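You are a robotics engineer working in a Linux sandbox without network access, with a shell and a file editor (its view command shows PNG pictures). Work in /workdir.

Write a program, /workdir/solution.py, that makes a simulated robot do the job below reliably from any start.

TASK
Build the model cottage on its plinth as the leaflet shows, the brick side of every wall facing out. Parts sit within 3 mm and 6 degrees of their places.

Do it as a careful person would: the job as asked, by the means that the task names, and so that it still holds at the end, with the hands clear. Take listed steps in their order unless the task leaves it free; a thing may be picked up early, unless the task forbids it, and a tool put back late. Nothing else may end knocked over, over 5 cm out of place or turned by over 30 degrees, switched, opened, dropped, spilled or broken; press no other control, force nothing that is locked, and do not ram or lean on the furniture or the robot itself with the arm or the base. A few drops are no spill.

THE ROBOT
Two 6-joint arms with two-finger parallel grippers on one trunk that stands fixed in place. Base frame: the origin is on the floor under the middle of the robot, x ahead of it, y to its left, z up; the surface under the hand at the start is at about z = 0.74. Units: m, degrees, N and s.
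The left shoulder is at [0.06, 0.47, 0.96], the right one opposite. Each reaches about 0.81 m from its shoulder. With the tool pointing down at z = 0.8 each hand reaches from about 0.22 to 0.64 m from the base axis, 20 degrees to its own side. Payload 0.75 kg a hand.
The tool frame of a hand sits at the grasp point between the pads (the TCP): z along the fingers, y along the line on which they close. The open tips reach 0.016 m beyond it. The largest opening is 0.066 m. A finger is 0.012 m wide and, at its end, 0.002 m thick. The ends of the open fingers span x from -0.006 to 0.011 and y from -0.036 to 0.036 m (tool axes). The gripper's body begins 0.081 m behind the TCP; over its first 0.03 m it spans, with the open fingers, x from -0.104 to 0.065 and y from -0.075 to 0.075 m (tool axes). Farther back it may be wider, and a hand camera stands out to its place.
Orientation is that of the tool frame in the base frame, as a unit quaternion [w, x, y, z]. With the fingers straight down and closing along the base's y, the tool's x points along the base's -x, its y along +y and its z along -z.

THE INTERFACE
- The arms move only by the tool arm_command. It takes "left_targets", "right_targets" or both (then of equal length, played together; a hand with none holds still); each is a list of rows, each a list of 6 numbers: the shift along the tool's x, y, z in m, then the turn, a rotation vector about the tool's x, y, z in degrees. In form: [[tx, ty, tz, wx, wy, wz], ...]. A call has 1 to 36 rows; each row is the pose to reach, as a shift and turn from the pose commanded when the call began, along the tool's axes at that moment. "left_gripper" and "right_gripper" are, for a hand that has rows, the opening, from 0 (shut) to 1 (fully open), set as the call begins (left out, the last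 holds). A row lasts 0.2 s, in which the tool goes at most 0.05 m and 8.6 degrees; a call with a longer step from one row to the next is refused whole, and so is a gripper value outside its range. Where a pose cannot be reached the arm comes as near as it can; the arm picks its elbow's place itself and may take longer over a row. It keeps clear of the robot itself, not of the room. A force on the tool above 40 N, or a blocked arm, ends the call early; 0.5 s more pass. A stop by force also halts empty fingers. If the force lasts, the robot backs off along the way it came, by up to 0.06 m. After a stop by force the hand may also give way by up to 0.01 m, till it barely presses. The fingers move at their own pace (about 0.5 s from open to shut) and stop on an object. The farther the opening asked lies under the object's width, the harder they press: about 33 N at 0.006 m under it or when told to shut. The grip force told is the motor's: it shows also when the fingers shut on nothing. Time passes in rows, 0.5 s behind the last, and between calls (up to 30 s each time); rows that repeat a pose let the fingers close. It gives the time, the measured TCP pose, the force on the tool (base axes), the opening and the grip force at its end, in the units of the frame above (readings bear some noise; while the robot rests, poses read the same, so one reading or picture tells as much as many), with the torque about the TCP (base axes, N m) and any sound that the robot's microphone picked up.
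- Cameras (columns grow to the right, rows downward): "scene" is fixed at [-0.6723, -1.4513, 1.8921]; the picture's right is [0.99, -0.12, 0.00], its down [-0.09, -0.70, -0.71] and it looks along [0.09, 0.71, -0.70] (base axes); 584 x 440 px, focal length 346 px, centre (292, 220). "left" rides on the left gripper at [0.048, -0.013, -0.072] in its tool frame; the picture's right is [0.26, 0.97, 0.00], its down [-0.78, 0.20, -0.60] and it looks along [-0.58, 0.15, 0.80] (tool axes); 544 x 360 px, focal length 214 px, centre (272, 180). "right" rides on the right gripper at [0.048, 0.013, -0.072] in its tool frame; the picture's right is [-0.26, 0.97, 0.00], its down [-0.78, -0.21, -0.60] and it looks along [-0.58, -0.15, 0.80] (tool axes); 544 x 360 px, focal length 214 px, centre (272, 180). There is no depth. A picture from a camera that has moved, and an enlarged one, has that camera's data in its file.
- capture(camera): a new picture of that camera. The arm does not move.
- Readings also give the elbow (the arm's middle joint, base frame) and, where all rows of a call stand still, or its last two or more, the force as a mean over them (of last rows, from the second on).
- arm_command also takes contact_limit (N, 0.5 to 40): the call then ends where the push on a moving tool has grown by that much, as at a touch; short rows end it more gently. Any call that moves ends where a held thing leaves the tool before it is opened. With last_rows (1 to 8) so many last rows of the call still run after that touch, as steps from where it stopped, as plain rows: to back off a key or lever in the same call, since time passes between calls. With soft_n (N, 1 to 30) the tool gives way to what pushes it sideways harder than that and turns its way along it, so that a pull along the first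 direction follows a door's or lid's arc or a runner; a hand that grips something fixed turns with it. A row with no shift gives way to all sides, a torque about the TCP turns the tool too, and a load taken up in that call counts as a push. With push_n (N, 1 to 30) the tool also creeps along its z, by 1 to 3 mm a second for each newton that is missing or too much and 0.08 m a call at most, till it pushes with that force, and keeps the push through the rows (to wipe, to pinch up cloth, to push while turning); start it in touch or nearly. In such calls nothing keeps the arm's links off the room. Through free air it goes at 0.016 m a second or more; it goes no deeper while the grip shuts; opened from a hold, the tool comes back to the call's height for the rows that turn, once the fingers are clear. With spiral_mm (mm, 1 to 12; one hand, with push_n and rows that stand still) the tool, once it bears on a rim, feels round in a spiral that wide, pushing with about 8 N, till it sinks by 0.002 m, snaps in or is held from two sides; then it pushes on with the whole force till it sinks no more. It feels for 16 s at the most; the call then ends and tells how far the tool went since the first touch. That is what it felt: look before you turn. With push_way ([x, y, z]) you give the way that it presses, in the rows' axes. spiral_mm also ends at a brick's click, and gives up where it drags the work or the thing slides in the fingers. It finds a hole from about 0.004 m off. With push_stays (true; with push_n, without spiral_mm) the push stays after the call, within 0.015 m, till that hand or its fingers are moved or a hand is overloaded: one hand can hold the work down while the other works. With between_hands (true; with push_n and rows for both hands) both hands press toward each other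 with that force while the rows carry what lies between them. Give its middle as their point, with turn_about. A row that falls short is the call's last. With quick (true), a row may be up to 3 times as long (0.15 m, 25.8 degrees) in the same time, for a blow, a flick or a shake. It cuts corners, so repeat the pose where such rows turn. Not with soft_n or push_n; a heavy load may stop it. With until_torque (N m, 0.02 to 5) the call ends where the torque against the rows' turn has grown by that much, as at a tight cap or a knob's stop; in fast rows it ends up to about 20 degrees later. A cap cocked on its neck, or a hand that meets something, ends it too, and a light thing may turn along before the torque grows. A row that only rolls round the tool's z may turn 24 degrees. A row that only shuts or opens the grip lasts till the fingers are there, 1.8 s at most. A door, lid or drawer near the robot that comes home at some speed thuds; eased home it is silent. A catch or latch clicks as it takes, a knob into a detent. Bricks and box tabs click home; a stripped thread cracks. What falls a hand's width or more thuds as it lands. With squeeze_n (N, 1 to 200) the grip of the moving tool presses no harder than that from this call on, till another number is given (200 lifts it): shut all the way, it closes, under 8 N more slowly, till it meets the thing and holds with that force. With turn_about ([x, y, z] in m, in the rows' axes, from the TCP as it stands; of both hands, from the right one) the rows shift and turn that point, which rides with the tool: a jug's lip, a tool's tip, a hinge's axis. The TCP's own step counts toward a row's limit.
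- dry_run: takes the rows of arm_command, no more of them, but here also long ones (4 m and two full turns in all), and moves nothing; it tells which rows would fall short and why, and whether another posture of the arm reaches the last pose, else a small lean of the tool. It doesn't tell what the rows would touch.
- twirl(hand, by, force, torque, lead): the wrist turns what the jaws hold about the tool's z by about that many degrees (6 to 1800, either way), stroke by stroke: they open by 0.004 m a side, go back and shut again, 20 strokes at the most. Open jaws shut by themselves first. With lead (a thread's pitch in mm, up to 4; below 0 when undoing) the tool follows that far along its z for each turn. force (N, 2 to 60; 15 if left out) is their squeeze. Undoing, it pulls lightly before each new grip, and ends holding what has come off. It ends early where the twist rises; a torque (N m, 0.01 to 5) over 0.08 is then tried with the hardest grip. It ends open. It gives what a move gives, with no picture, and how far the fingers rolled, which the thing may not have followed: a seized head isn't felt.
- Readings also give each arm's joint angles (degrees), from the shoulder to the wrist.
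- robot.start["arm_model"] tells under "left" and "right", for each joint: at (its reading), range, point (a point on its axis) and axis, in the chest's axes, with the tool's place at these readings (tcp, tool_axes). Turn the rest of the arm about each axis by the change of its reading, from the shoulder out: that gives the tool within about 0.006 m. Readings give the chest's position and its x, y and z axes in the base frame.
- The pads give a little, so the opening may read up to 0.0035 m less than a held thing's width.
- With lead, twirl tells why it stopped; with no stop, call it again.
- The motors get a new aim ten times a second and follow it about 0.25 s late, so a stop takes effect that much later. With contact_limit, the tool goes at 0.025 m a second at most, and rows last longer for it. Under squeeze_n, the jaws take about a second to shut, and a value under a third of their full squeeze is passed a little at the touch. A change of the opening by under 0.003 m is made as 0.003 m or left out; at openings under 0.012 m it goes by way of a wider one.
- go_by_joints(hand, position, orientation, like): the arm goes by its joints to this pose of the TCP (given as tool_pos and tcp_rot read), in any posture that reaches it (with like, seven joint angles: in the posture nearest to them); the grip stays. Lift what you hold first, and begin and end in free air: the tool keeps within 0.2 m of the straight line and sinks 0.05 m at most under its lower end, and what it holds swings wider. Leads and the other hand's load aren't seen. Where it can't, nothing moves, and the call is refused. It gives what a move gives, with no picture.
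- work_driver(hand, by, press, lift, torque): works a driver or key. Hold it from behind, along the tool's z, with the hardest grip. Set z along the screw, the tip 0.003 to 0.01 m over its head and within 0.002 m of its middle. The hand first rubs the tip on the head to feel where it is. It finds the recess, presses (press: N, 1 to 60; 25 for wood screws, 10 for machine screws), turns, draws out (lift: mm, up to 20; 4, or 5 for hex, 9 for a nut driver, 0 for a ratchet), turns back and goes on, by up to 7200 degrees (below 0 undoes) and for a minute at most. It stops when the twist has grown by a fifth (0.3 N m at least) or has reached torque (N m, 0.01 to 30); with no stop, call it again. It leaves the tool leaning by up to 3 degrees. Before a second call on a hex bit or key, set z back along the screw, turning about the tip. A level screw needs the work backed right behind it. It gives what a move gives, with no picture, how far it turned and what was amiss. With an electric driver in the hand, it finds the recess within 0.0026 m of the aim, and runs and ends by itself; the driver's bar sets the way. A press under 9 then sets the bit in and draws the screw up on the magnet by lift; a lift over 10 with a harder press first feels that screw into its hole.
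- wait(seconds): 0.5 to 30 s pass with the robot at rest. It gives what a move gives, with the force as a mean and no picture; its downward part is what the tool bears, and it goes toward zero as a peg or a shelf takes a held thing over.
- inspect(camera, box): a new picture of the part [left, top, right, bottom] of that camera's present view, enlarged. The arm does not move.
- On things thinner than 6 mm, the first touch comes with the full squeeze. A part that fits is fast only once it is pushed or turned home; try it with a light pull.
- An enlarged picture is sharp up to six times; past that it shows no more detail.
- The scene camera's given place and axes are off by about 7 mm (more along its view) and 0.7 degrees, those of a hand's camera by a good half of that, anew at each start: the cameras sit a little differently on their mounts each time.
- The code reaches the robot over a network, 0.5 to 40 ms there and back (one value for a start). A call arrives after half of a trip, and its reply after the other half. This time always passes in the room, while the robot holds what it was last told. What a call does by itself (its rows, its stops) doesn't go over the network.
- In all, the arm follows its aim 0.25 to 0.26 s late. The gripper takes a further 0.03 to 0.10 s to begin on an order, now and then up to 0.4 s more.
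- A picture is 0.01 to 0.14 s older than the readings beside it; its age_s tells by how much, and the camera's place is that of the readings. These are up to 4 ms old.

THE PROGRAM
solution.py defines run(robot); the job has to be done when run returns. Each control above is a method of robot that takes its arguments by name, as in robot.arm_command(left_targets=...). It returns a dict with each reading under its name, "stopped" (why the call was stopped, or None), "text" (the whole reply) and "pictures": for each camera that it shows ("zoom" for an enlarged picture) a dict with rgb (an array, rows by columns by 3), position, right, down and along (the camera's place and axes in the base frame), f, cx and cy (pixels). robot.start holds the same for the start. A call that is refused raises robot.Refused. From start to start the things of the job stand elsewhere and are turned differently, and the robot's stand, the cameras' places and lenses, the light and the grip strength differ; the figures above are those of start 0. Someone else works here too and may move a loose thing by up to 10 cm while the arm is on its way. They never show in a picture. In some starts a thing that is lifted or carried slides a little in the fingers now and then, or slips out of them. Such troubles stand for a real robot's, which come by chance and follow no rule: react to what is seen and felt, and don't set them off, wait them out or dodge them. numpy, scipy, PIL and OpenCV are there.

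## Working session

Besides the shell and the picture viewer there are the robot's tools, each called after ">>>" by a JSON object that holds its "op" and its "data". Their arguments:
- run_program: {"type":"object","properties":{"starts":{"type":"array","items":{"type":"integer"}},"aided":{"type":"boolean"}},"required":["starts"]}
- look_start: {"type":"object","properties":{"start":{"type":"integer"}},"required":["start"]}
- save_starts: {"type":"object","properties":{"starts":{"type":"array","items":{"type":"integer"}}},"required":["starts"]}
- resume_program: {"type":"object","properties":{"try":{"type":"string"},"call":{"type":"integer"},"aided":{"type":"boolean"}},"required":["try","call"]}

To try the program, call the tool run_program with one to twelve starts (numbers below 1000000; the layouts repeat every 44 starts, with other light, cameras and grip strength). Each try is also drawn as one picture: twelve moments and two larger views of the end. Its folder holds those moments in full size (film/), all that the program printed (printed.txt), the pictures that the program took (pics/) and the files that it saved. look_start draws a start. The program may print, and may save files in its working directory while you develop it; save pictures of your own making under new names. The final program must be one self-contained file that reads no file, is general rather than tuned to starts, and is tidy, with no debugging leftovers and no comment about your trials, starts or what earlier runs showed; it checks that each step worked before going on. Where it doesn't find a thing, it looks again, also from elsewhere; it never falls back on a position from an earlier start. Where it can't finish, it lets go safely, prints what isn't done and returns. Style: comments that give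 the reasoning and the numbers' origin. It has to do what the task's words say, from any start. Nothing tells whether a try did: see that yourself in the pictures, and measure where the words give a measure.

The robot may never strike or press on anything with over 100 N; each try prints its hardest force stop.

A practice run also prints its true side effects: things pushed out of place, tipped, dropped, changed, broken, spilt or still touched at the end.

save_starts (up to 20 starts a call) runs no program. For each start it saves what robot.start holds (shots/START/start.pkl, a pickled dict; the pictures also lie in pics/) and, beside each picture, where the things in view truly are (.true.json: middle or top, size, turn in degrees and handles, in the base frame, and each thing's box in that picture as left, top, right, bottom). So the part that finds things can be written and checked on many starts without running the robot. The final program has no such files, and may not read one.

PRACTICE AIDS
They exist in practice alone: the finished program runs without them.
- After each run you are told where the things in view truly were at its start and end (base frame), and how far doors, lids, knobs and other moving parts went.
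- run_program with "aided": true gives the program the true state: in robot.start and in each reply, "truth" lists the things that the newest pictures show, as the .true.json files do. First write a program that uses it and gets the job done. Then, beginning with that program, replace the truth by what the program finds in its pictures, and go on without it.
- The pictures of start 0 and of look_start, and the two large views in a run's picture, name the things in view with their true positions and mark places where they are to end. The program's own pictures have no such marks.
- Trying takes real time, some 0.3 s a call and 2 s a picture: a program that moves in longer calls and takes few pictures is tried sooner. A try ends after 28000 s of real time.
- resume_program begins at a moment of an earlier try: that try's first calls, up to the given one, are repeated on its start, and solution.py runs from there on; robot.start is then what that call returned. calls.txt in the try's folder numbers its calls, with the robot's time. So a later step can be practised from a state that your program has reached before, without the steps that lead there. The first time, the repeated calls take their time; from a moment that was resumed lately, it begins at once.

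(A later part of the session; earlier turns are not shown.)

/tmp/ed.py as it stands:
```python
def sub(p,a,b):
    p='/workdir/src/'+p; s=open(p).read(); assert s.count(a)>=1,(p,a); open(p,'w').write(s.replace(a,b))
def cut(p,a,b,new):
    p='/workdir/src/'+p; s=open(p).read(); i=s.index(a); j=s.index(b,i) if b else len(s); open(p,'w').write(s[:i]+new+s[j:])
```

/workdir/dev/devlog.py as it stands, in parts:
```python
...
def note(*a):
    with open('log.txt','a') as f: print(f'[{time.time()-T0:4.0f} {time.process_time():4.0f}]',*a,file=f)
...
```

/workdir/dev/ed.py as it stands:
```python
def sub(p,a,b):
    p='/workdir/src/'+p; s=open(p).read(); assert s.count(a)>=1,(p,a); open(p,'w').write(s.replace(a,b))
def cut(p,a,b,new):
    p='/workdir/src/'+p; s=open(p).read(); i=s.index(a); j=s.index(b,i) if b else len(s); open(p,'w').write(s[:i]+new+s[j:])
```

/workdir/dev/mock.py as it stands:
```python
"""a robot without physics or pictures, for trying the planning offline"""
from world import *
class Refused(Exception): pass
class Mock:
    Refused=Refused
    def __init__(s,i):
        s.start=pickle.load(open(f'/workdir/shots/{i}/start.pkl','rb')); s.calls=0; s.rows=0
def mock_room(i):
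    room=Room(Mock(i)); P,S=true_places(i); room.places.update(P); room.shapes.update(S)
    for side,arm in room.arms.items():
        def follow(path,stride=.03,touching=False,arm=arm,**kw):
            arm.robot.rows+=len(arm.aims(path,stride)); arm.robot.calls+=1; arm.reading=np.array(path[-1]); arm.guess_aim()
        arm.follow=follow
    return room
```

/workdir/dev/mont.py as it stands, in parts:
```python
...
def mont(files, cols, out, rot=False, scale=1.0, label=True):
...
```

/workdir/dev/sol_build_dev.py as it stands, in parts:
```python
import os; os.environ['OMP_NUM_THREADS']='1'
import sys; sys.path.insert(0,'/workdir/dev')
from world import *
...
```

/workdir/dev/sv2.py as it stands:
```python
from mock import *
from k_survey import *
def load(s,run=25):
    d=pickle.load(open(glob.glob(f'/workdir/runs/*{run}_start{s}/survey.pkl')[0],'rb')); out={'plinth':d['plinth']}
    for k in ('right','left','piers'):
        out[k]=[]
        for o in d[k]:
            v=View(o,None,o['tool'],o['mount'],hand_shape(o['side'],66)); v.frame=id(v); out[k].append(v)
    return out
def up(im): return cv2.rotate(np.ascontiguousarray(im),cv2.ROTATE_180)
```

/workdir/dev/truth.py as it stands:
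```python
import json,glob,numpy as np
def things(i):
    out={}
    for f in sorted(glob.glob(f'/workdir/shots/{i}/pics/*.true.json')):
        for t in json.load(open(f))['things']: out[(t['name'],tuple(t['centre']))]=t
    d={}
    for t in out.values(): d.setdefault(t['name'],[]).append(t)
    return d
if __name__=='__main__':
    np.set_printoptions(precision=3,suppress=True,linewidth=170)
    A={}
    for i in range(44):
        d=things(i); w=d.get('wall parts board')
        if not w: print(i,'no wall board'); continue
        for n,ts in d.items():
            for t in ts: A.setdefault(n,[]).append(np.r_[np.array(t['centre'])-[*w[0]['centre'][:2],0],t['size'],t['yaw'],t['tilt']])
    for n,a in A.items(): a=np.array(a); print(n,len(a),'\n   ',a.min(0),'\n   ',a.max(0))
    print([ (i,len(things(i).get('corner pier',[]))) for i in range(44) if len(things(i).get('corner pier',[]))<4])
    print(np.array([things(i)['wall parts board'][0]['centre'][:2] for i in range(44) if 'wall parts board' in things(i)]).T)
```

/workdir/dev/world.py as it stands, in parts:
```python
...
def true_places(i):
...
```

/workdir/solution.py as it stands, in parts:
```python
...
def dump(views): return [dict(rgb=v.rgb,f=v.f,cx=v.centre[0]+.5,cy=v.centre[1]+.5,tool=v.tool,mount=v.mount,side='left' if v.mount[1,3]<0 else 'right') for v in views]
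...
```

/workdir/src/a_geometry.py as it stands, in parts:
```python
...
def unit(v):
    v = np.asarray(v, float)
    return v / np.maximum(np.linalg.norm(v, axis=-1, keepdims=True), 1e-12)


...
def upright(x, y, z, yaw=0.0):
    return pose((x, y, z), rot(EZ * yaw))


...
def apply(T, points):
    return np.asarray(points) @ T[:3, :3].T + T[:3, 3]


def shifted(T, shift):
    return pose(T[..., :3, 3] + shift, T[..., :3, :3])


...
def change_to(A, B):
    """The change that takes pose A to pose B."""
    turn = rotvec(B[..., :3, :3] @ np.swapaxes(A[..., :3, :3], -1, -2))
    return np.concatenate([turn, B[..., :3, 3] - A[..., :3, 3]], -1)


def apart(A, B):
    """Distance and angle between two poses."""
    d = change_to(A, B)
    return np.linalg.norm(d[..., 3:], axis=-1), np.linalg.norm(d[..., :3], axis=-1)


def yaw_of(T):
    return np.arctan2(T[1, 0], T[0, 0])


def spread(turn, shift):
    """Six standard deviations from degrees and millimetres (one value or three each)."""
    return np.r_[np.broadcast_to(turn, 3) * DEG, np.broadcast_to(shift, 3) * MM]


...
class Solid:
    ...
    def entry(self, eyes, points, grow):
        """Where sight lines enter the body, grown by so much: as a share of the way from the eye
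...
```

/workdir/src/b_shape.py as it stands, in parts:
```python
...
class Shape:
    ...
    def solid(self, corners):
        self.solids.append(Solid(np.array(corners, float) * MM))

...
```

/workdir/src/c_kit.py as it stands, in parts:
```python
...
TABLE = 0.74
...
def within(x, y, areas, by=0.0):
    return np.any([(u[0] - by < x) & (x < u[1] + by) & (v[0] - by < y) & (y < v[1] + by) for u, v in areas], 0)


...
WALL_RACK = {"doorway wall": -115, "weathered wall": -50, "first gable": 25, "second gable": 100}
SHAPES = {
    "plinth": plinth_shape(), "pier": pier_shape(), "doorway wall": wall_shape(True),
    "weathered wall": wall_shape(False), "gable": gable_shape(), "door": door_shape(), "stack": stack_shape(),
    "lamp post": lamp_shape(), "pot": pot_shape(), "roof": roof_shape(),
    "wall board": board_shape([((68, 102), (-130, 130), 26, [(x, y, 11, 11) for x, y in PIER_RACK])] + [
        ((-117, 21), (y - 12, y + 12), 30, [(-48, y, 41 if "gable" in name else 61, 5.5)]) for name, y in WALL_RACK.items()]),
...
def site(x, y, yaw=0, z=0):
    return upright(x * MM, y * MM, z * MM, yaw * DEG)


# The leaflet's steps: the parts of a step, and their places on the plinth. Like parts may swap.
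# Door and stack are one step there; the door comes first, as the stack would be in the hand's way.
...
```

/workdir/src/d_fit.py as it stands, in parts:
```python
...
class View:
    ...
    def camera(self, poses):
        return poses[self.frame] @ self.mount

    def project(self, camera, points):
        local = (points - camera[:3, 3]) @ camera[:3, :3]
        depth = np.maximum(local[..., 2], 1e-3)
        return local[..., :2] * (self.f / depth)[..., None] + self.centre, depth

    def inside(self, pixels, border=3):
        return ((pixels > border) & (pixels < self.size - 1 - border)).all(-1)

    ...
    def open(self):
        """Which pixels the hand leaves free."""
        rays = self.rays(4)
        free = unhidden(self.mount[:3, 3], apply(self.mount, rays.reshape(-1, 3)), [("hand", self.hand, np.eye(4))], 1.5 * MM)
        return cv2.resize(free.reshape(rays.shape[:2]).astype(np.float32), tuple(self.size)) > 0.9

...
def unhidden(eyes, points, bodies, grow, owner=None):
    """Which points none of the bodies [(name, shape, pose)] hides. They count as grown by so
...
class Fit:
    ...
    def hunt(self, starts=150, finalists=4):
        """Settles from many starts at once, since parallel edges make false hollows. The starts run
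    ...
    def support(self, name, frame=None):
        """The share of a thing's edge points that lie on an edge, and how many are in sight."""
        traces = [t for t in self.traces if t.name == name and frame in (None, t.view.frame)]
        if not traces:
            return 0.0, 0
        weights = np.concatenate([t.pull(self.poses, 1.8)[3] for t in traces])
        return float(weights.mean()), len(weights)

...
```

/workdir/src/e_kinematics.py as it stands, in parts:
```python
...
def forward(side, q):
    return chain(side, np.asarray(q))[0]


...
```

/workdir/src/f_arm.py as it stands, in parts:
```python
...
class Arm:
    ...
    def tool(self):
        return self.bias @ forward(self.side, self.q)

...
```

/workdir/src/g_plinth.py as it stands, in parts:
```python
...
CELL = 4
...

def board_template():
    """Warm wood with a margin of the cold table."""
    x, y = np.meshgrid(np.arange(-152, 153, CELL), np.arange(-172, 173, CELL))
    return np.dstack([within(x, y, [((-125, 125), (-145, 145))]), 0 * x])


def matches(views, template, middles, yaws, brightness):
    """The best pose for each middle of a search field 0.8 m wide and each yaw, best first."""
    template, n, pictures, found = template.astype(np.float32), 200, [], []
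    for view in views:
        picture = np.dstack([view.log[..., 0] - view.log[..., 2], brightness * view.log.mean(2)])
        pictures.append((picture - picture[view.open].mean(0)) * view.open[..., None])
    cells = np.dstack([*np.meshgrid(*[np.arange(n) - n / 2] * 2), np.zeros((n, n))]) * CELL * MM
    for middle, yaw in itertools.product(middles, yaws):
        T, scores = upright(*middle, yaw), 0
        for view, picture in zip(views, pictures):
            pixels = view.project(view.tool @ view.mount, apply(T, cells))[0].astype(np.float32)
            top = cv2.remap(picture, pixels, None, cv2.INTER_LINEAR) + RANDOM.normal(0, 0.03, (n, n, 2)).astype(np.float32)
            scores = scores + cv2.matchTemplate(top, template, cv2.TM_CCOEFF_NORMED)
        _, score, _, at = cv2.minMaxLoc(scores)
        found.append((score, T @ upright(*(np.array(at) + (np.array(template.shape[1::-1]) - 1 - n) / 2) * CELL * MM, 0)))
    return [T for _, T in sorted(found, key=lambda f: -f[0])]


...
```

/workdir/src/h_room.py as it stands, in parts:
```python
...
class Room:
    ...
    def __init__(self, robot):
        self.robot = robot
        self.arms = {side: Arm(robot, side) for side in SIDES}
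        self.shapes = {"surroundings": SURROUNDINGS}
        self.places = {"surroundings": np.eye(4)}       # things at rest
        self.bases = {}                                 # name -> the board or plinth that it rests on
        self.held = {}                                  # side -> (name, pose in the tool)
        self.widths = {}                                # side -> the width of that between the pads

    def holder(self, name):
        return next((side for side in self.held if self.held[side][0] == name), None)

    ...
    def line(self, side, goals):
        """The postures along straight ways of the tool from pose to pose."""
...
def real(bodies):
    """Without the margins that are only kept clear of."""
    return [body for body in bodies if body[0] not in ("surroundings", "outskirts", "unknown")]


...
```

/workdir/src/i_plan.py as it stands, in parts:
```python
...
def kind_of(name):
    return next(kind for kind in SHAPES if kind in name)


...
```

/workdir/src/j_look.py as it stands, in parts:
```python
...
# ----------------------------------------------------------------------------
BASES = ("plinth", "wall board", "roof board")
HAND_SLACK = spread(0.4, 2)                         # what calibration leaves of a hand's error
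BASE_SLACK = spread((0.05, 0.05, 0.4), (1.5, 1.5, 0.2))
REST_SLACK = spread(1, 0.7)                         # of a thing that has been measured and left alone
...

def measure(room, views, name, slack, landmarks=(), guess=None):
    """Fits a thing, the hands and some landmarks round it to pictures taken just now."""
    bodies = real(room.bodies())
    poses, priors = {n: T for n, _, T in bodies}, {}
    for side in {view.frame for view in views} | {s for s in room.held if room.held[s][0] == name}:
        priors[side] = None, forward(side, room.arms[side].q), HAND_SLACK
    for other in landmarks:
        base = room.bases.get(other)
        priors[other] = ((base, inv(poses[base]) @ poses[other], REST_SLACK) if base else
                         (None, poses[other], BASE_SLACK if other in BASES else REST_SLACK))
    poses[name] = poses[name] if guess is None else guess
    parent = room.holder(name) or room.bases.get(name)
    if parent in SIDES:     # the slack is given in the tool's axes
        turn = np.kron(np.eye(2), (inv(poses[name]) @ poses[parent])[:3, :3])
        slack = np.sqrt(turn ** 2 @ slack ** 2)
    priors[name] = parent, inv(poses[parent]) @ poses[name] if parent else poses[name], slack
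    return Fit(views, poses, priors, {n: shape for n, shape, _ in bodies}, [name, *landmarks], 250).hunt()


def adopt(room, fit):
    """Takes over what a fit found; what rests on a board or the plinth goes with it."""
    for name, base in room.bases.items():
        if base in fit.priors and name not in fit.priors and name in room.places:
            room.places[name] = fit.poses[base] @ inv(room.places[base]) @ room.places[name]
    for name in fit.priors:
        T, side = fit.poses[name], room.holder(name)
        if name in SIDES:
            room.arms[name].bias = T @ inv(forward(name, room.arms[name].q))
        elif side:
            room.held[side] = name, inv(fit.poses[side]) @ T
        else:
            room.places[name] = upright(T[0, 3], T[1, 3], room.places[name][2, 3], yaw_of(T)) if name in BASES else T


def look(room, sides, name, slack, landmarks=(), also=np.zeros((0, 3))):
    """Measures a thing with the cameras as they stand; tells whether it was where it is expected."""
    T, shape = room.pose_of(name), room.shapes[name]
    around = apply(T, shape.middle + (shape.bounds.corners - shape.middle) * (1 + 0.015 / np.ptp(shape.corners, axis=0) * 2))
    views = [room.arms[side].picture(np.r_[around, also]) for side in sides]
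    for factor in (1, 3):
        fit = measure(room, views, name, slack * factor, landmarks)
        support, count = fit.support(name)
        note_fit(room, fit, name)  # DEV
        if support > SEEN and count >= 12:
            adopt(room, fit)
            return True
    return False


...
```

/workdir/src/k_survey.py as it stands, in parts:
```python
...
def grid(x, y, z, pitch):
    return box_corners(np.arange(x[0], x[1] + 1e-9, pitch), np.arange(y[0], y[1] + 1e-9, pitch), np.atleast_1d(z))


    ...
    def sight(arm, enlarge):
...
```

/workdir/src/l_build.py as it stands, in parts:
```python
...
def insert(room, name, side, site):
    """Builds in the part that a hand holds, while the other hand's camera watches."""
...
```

View /tmp/m.png

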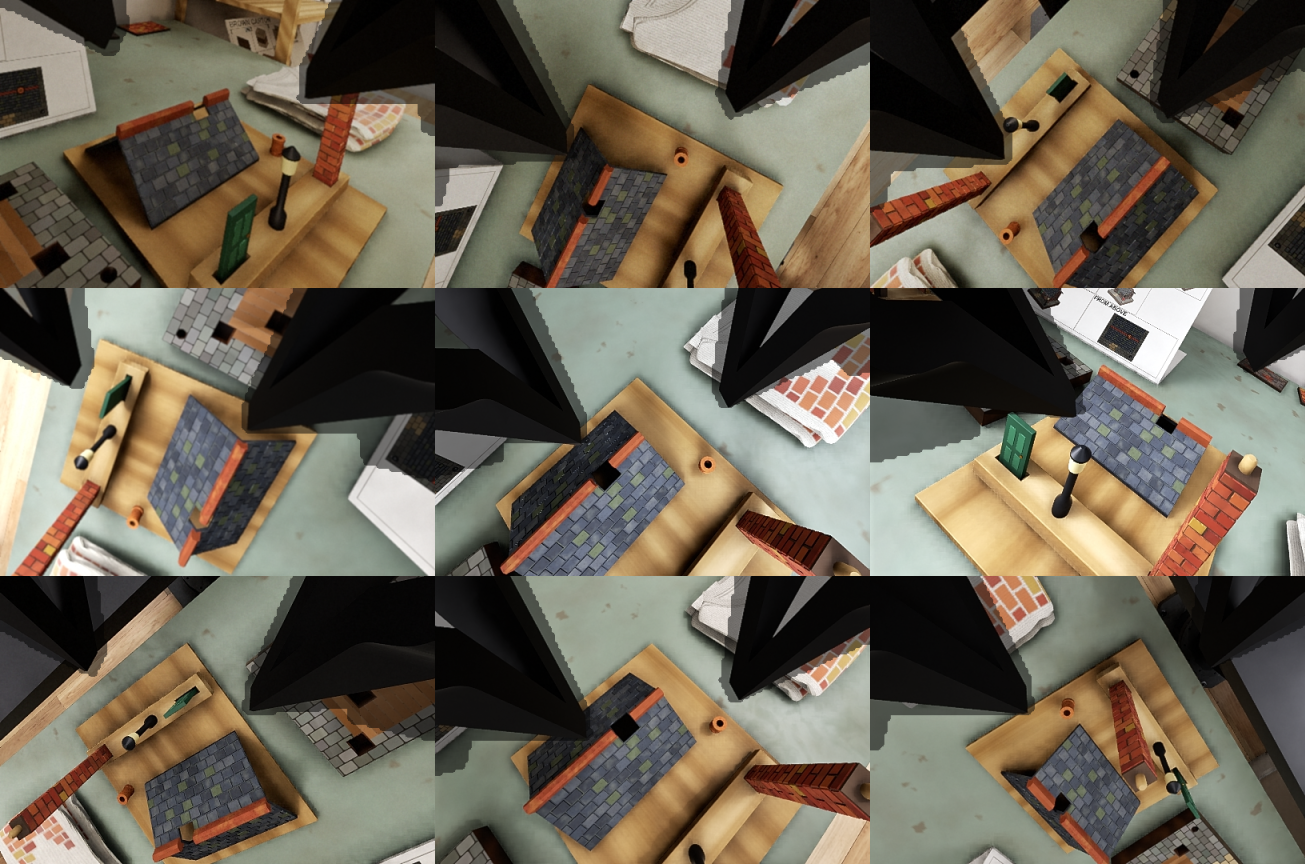

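```bash
cd /workdir; cat > /tmp/e.py <<'E'
import sys; sys.path.insert(0,'/workdir/dev')
from ed import *
cut('g_plinth.py','def board_template','def matches','''def board_template(board):
    """Warm wood with a margin of the cold table; on one board the colder roof."""
    x, y = np.meshgrid(np.arange(-152, 153, CELL), np.arange(-172, 173, CELL))
    roof = within(x, y, [((-106, 66), (-8, 128))]) * (board == "roof board")
    return np.dstack([within(x, y, [((-125, 125), (-145, 145))]) - 1.3 * roof, 0 * x])


''')
sub('c_kit.py','''# The leaflet's steps''','''# Where the parts are kept on the two boards. The piers may be anywhere round the wall board.
RACKS = {"wall board": {name: site(-48, y, 0, 10) for name, y in WALL_RACK.items()},
         "roof board": {"door": site(-85, -85, 0, 26), "stack": site(85, -85, 0, 26), "lamp post": site(-20, -85, 0, 26),
                        "pot": site(100, -12, 0, 8), "roof": site(-20, 60, 0, 8)}}
# The leaflet's steps''')
cut('j_look.py','def measure(','def look(','''def measure(room, views, name, slack, landmarks=(), guess=None):
    """Fits a thing, the hands and some landmarks round it to pictures."""
    bodies = real(room.bodies(SIDES if views[0].frame in SIDES else ()))
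    poses, priors = {n: T for n, _, T in bodies}, {}
    if room.holder(name):
        priors[room.holder(name)] = None, forward(room.holder(name), room.arms[room.holder(name)].q), HAND_SLACK
    for view in views:
        priors[view.frame] = None, view.tool, HAND_SLACK
        poses.setdefault(view.frame, view.tool)
    for other in landmarks:
        base = room.bases.get(other)
        priors[other] = ((base, inv(poses[base]) @ poses[other], REST_SLACK) if base else
                         (None, poses[other], BASE_SLACK if other in BASES else REST_SLACK))
    poses[name] = poses[name] if guess is None else guess
    parent = room.holder(name) or room.bases.get(name)
    if parent in SIDES:     # the slack is given in the tool's axes
        turn = np.kron(np.eye(2), (inv(poses[name]) @ poses[parent])[:3, :3])
        slack = np.sqrt(turn ** 2 @ slack ** 2)
    priors[name] = parent, inv(poses[parent]) @ poses[name] if parent else poses[name], slack
    return Fit(views, poses, priors, {n: shape for n, shape, _ in bodies}, [name, *landmarks], 250).hunt()


def adopt(room, fit):
    """Takes over what a fit found; what rests on a board or the plinth goes with it."""
    for name, base in room.bases.items():
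        if base in fit.priors and name not in fit.priors and name in room.places:
            room.places[name] = fit.poses[base] @ inv(room.places[base]) @ room.places[name]
    for view in fit.views:
        view.tool = fit.poses[view.frame]
    for name in fit.priors:
        T, side = fit.poses[name], room.holder(name)
        if name in SIDES:
            room.arms[name].bias = T @ inv(forward(name, room.arms[name].q))
        elif side:
            room.held[side] = name, inv(fit.poses[side]) @ T
        elif name in room.places:
            room.places[name] = upright(T[0, 3], T[1, 3], room.places[name][2, 3], yaw_of(T)) if name in BASES else T


''')
open('/workdir/src/k_survey.py','a').write('''

def put(room, name, T, base=None):
    room.shapes[name], room.places[name] = SHAPES[kind_of(name)], T
    room.bases.pop(name, None)
    if base:
        room.bases[name] = base


def fit_board(room, views, board, middle):
    """Tries the best unlike guesses for a board with its parts; returns the support of the best."""
    guesses, fits = [], []
    for T in matches(views, board_template(board), [(*middle, TABLE + 0.008)], np.arange(0, 360, 3) * DEG, 0):
        if len(guesses) < 4 and all(apart(T, G)[0] > 0.03 or apart(T, G)[1] > 15 * DEG for G in guesses):
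            guesses.append(T)
    for T in guesses:
        put(room, board, shifted(T, -0.008 * EZ))
        for name, place in RACKS[board].items():
            put(room, name, room.places[board] @ place, board)
        fits.append(measure(room, views, board, spread((0.05, 0.05, 2), (5, 5, 0.2)), [*RACKS[board], "plinth"]))
    supports = [np.mean([fit.support(name)[0] for name in (board, *RACKS[board])]) for fit in fits]
    note(board, np.round(supports, 2))  # DEV
    adopt(room, fits[np.argmax(supports)])
    return max(supports)
''')
E
python /tmp/e.py; cd dev; cat > t34.py <<'E'
from sv2 import *
for s in (6,18,34,39,40,41,16,24):
    d=load(s); P,S=true_places(s); D=d['plinth']@inv(P['plinth'])
    room=mock_room(s); room.places={'surroundings':np.eye(4)}; put(room,'plinth',d['plinth'])
    for k,n,sg in (('left','wall board',1),('right','roof board',-1)):
        t=time.time(); sup=fit_board(room,d[k],n,d['plinth'][:2,3]+[0,.3*sg])
        print(s,n,open('log.txt').readlines()[-1].strip()[-23:],(change_to(D@P[n],room.places[n])/spread(1,1))[2:5].round(1),round(time.time()-t,1))
    f=measure(room,d['piers'],'wall board',BASE_SLACK,[*RACKS['wall board'],'plinth']); adopt(room,f)
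    print('   ',{n[:7]:round(f.support(n)[0],2) for n in f.traced},[round(f.support('wall board',v.frame)[0],2) for v in f.views])
    pickle.dump((room.places,room.bases,[v.tool for v in d['piers']]),open(f'/workdir/runs/025_start{s}/fitted.pkl','wb'))
E
OMP_NUM_THREADS=1 python t34.py
```

```text
6 wall board d [0.66 0.28 0.27 0.34] [-0.6  3.4  1.8] 6.4
6 roof board d [0.56 0.23 0.23 0.24] [-0.2 -2.1  0.6] 14.5
    {'wall bo': 0.58, 'doorway': 0.69, 'weather': 0.7, 'first g': 0.61, 'second ': 0.61, 'plinth': 0.6} [0.5, 0.53, 0.5, 0.68, 0.61, 0.65]
18 wall board d [0.33 0.7  0.25 0.29] [ 0.1 -1.4  0.3] 5.7
18 roof board d [0.58 0.24 0.26 0.24] [-0.2 -1.9 -0.9] 8.9
    {'wall bo': 0.6, 'doorway': 0.65, 'weather': 0.69, 'first g': 0.69, 'second ': 0.65, 'plinth': 0.62} [0.56, 0.61, 0.62, 0.62, 0.58, 0.59]
34 wall board d [0.34 0.74 0.32 0.28] [ 0.1  2.1 -0.3] 5.4
34 roof board d [0.61 0.29 0.23 0.28] [-0.9 -1.  -0.5] 11.3
    {'wall bo': 0.59, 'doorway': 0.74, 'weather': 0.69, 'first g': 0.69, 'second ': 0.66, 'plinth': 0.64} [0.66, 0.64, 0.6, 0.59, 0.56, 0.49]
39 wall board d [0.36 0.68 0.26 0.32] [-0.4  3.1  1.1] 6.9
39 roof board d [0.59 0.26 0.28 0.29] [-0.6 -3.4  0.3] 11.4
    {'wall bo': 0.59, 'doorway': 0.66, 'weather': 0.67, 'first g': 0.61, 'second ': 0.62, 'plinth': 0.64} [0.55, 0.58, 0.56, 0.58, 0.62, 0.68]
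40 wall board d [0.67 0.36 0.31 0.28] [ 0.2 -1.6  0.1] 6.8
40 roof board d [0.63 0.27 0.21 0.29] [-0.   1.1  0.5] 8.8
    {'wall bo': 0.59, 'doorway': 0.66, 'weather': 0.66, 'first g': 0.71, 'second ': 0.66, 'plinth': 0.7} [0.54, 0.54, 0.5, 0.66, 0.67, 0.65]
41 wall board d [0.32 0.67 0.25 0.3 ] [ 0.3 -0.5  0.8] 5.6
41 roof board d [0.59 0.27 0.26 0.3 ] [ 0.6 -1.3 -0.4] 8.7
    {'wall bo': 0.61, 'doorway': 0.73, 'weather': 0.74, 'first g': 0.72, 'second ': 0.67, 'plinth': 0.7} [0.62, 0.62, 0.64, 0.61, 0.59, 0.59]
16 wall board d [0.69 0.35 0.29 0.32] [-0.5  2.3  0.7] 7.3
16 roof board d [0.61 0.27 0.24 0.28] [-0.3 -3.6 -1.3] 12.6
    {'wall bo': 0.59, 'doorway': 0.65, 'weather': 0.64, 'first g': 0.7, 'second ': 0.67, 'plinth': 0.66} [0.6, 0.55, 0.52, 0.53, 0.67, 0.66]
24 wall board d [0.7  0.35 0.29 0.33] [-0.4  3.5 -0.2] 7.5
24 roof board d [0.62 0.28 0.28 0.29] [ 0.  -2.6 -0.7] 13.3
    {'wall bo': 0.63, 'doorway': 0.76, 'weather': 0.75, 'first g': 0.76, 'second ': 0.72, 'plinth': 0.74} [0.64, 0.64, 0.65, 0.62, 0.65, 0.59]
```

```bash
cd /workdir/dev; cat >> sv2.py <<'E'
def fitted(s):
    d=load(s); room=mock_room(s); room.places,room.bases,tools=pickle.load(open(f'/workdir/runs/025_start{s}/fitted.pkl','rb'))
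    for v,t in zip(d['piers'],tools): v.tool=t
    P,S=true_places(s); D=room.places['wall board']@inv(P['wall board'])
    return room,d,{n:D@T for n,T in P.items()}
STARTS=(6,18,34,39,40,41,16,24)
E
cat > t35.py <<'E'
from sv2 import *
rows={}
for s in STARTS:
    room,d,P=fitted(s)
    for k,n in (('right','roof board'),): 
        f=measure(room,d[k],n,BASE_SLACK,[*RACKS[n],'plinth']); adopt(room,f)
    bodies=real(room.bodies(()))
    for v in d['piers']+d['right']:
        cam=v.tool@v.mount; L=v.log; F=np.dstack([L[...,0]-L[...,1],L[...,1]-L[...,2],L.mean(2)])
        def sample(pts,owner=None):
            px=v.project(cam,pts)[0]; ok=v.inside(px); ok[ok]=unhidden(cam[:3,3],pts[ok],bodies+[('h',v.hand,v.tool)],2*MM,owner)
            px=px[ok].round().astype(int); return F[px[:,1],px[:,0]],ok
        tab,_=sample(grid((.27,.62),(-.45,.5),TABLE,.008)); ref=np.median(tab,0)
        rows.setdefault('table',[]).append((s,tab-ref))
        for n,sh,T in bodies:
            p=sh.patches; pts=apply(T,p[:,:3]); fac=(unit(cam[:3,3]-pts)*(p[:,3:6]@T[:3,:3].T)).sum(1)>.35
            c,ok=sample(pts[fac],n)
            for m in set(p[fac][ok,7].astype(int)): rows.setdefault(MATERIALS[m],[]).append((s,c[p[fac][ok,7]==m]-ref))
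pickle.dump(rows,open('/tmp/cols.pkl','wb'))
ims=[]
for m,r in rows.items():
    a=np.concatenate([x for _,x in r]); print(f'{m:8s}',len(a),np.percentile(a,[5,25,50,75,95],axis=0).T.round(2).tolist())
    for (i,j,lo,hi) in ((0,1,(-.6,-.6),(1.6,1.6)),(0,2,(-.6,-3),(1.6,1.5))):
        H=np.histogram2d(a[:,j],a[:,i],bins=110,range=[(lo[1],hi[1]),(lo[0],hi[0])])[0]; im=cv2.resize((255*(H/H.max())**.35).astype(np.uint8)[::-1],(220,220),interpolation=0)
        im=cv2.cvtColor(im,8); cv2.putText(im,m,(110,15),0,.5,(0,255,255)); cv2.line(im,(60,0),(60,220),(255,0,0)); y=int(220*hi[1]/(hi[1]-lo[1])); cv2.line(im,(0,y),(220,y),(255,0,0)); cv2.rectangle(im,(0,0),(219,219),(90,90,90)); ims.append(im)
mont(ims,6,'/tmp/m.png')
E
OMP_NUM_THREADS=1 python t35.py
```

```text
table    52309 [[-0.03, -0.01, 0.0, 0.01, 0.29], [-0.08, -0.02, 0.0, 0.02, 0.15], [-0.87, -0.17, 0.0, 0.12, 0.4]]
cobble   2964 [[0.04, 0.07, 0.09, 0.11, 0.32], [-0.09, -0.05, -0.03, -0.01, 0.12], [-0.79, -0.41, -0.22, -0.07, 0.14]]
floor    1374 [[0.3, 0.37, 0.4, 0.43, 0.49], [0.19, 0.26, 0.31, 0.35, 0.44], [-0.68, -0.46, -0.32, -0.2, -0.02]]
wood     11465 [[0.19, 0.3, 0.36, 0.41, 0.56], [0.15, 0.29, 0.36, 0.43, 0.55], [-1.83, -0.82, -0.44, -0.16, 0.13]]
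mortar   3103 [[0.24, 0.31, 0.34, 0.41, 0.58], [-0.07, 0.07, 0.11, 0.17, 0.31], [-2.25, -1.69, -0.89, -0.64, -0.41]]
brick    3198 [[0.43, 0.68, 0.79, 0.91, 1.06], [0.1, 0.21, 0.31, 0.41, 0.6], [-1.69, -1.18, -0.89, -0.64, -0.33]]
plaster  821 [[0.1, 0.27, 0.3, 0.34, 0.38], [0.13, 0.21, 0.24, 0.27, 0.33], [-1.0, -0.69, -0.58, -0.47, 0.17]]
green    500 [[-0.49, -0.43, -0.3, -0.18, 0.05], [0.08, 0.17, 0.24, 0.4, 0.49], [-2.19, -1.76, -1.25, -0.68, -0.29]]
tenon    32 [[0.16, 0.25, 0.3, 0.34, 0.43], [0.02, 0.31, 0.38, 0.43, 0.53], [-1.25, -0.75, -0.36, -0.2, 0.21]]
black    423 [[0.04, 0.1, 0.16, 0.24, 0.35], [-0.14, -0.06, 0.04, 0.2, 0.32], [-2.2, -1.84, -1.35, -0.88, -0.19]]
clay     1698 [[0.24, 0.48, 0.63, 0.72, 0.85], [0.18, 0.27, 0.33, 0.43, 0.63], [-1.29, -0.77, -0.41, -0.23, 0.01]]
slate    3685 [[-0.01, 0.01, 0.03, 0.04, 0.06], [-0.2, -0.17, -0.15, -0.12, 0.09], [-1.3, -0.85, -0.56, -0.37, -0.04]]
```

View /tmp/m.png

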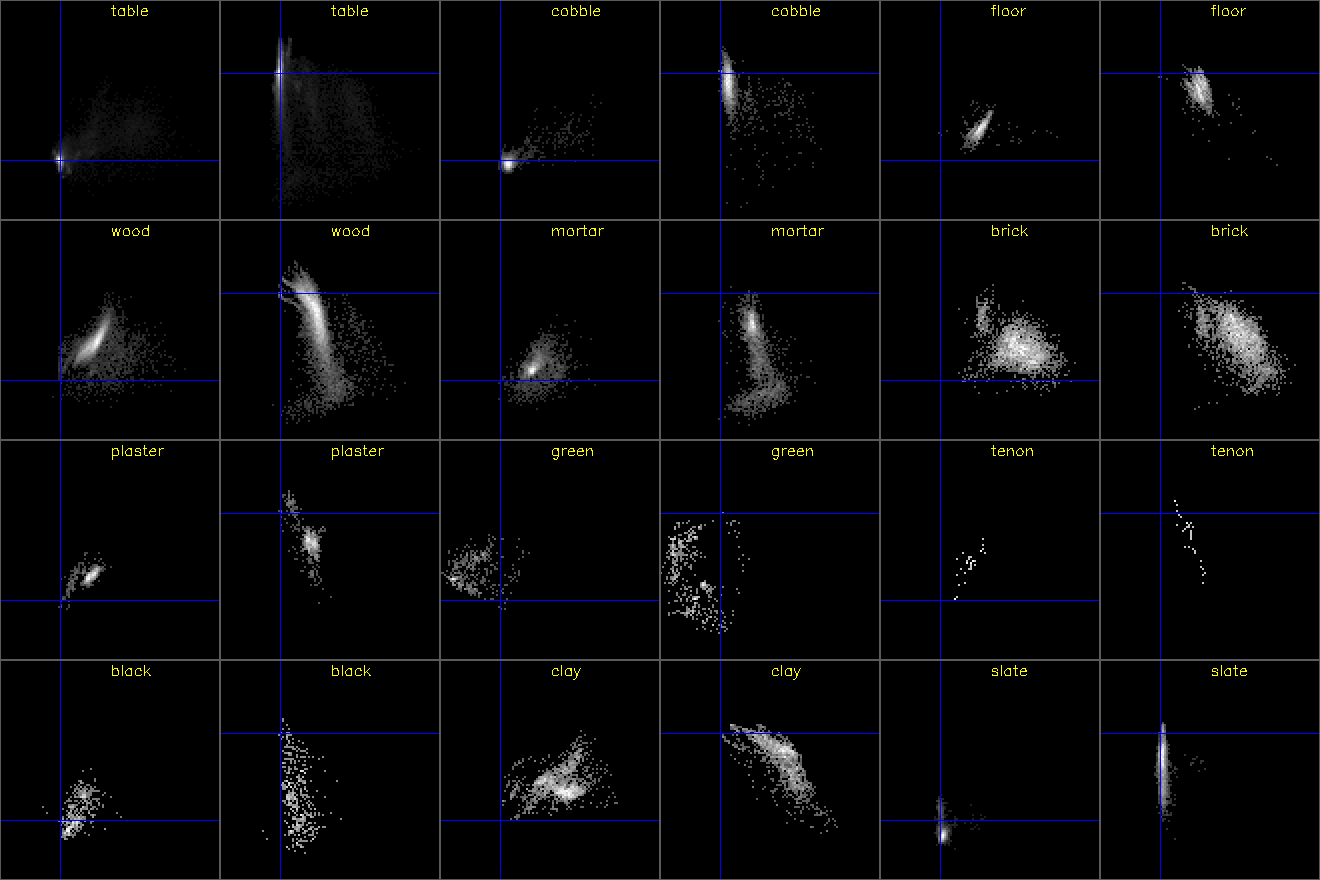

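```bash
cd /workdir; python - <<'E'
import sys; sys.path.insert(0,'dev')
import truth,numpy as np
for i in range(0,44,4):
    for t in truth.things(i).get('cottage leaflet',[]): print(i,{k:v for k,v in t.items() if k not in('box','name')})
print(sorted({n for i in range(44) for n in truth.things(i)}))
E
cat > src/j_search.py <<'E'
from j_look import *  # DEV

# ----------------------------------------------------------------------------
# Searching for a part that may lie anywhere and anyhow
# ----------------------------------------------------------------------------
# log(red / green), log(green / blue) and log(brightness) of MATERIALS, less those of the table in
# the same picture: medians over close pictures in many lights. They scatter the more, the stronger they are.
PALETTE = np.array([(0, 0, 0), (0.36, 0.36, -0.45), (0.09, -0.03, -0.22), (0.40, 0.31, -0.32), (0.79, 0.31, -0.9),
                    (0.34, 0.11, -1.1), (0.30, 0.38, -0.36), (0.30, 0.24, -0.58), (0.03, -0.15, -0.6),
                    (0.63, 0.33, -0.45), (-0.33, 0.24, -1.25), (0.15, 0.03, -1.9)])
PALETTE_SPREAD = np.c_[0.035 + 0.16 * np.abs(PALETTE[:, :2]) + 0.05 * (PALETTE[:, 2:] < -1.5), np.full(len(PALETTE), 0.55)]
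BLOCK = 2       # pixels are judged in blocks of 2 x 2


def materials_of(shape):
    return np.unique(shape.patches[:, 7]).astype(int)


class Evidence:
    """How much better each material explains each pixel of a view than what is known to be there."""

    def __init__(self, view, bodies):
        self.view, self.camera = view, view.tool @ view.mount
        rays = view.rays(BLOCK) @ self.camera[:3, :3].T
        self.rays, self.size = rays.reshape(-1, 3), rays.shape[1::-1]
        self.depth = (TABLE - self.camera[2, 3]) / np.minimum(self.rays[:, 2], -0.1)
        self.known = np.zeros((len(self.rays), len(MATERIALS)), np.float32)
        self.known[:, 0] = 1
        for body in bodies:
            self.add(*body[1:])
        log, free = (cv2.resize(x, self.size, interpolation=cv2.INTER_AREA) for x in (view.log, view.open.astype(np.float32)))
        self.free = free.ravel() > 0.9
        colours = log.reshape(-1, 3) @ np.array([[1, 0, 1 / 3], [-1, 1, 1 / 3], [0, -1, 1 / 3]])
        spots = self.camera[:3, 3] + self.rays * self.depth[:, None]
        bare = self.free & (self.known[:, 0] > 0) & within(spots[:, 0], spots[:, 1], [((0.25, 0.62), (-0.45, 0.5))])
        # Most of what should be bare is table, and the table is the greenest of it.
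        bare = colours[bare if bare.sum() > 200 else self.free]
        table = np.median(bare[bare[:, 0] <= np.percentile(bare[:, 0], 60)], 0)
        off = (((colours - table)[:, None] - PALETTE) / PALETTE_SPREAD) ** 2
        self.likely = (1 + off.sum(2) / 4) ** -3.5 / PALETTE_SPREAD.prod(1)      # Student's t
        self.weigh()

    def add(self, shape, T):
        back = inv(T)
        eye, points = apply(back, self.camera[:3, 3]), apply(back, self.camera[:3, 3] + self.rays * self.depth[:, None])
        near = np.flatnonzero(shape.bounds.entry(eye, points, 0) < 1)
        share = np.min([solid.entry(eye, points[near], 0) for solid in shape.solids], 0)
        self.depth[near] *= share
        self.known[near[share < 1]] = np.isin(np.arange(len(MATERIALS)), materials_of(shape))

    def weigh(self):
        """The borders of known things are unsure by a block, and deep shade may be anywhere."""
        known = cv2.dilate(self.known.reshape(*self.size[::-1], -1), np.ones((3, 3), np.uint8)).reshape(self.known.shape)
        known[:, -1] = np.maximum(known[:, -1], 0.3)
        ground = (known * self.likely).max(1, keepdims=True)
        self.odds = np.clip(np.log((self.likely + 1) / (ground + 1)), -3, 3) * self.free[:, None]

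    def read(self, points):
        """The blocks that points lie in, and whether these are in sight."""
        pixels, depth = self.view.project(self.camera, points)
        at = ((pixels + 0.5) / BLOCK).astype(int)
        index = np.clip(at[..., 1] * self.size[0] + at[..., 0], 0, len(self.depth) - 1)
        return index, self.view.inside(pixels, 0) & (depth < self.depth[index] + 4 * MM) & self.free[index]

    def score(self, patches, T):
        """For each pose of a part: the odds summed over what would be seen of it (square centimetres)."""
        turn = np.swapaxes(T[:, :3, :3], 1, 2)
        points = patches[:, :3] @ turn + T[:, None, :3, 3]
        facing = ((patches[:, 3:6] @ turn) * unit(self.camera[:3, 3] - T[:, None, :3, 3])).sum(2)
        index, seen = self.read(points)
        return (self.odds[index, patches[:, 7].astype(int)] * seen * np.maximum(facing, 0)) @ patches[:, 6] * 1e4
E
cd dev; cat > t36.py <<'E'
from sv2 import *
from j_search import *
ims=[]
for s in (6,18,34):
    room,d,P=fitted(s); bodies=real(room.bodies(())); t=time.time()
    for v in d['piers']:
        e=Evidence(v,bodies); o=e.odds.reshape(*e.size[::-1],-1); b,m=o[...,4],o[...,5]; mx=o[...,[4,5,6]].max(2)
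        im=np.dstack([np.clip(-mx,0,3)*40+np.clip(o[...,6],0,3)*0,np.clip(m,0,3)*85,np.clip(b,0,3)*85]).astype(np.uint8)
        ims.append(up(cv2.resize(im,None,fx=1.7,fy=1.7)))
    print(time.time()-t)
mont(ims,3,'/tmp/m.png')
E
OMP_NUM_THREADS=1 python t36.py
```

```text
['chimney pot', 'chimney stack', 'corner pier', 'cottage plinth', 'doorway wall', 'folded t-shirt', 'gable wall', 'model door', 'model lamp post', 'roof parts board', 'slate roof', 'wall parts board', 'weathered wall']
1.7400684356689453
1.644857406616211
1.6110219955444336
```

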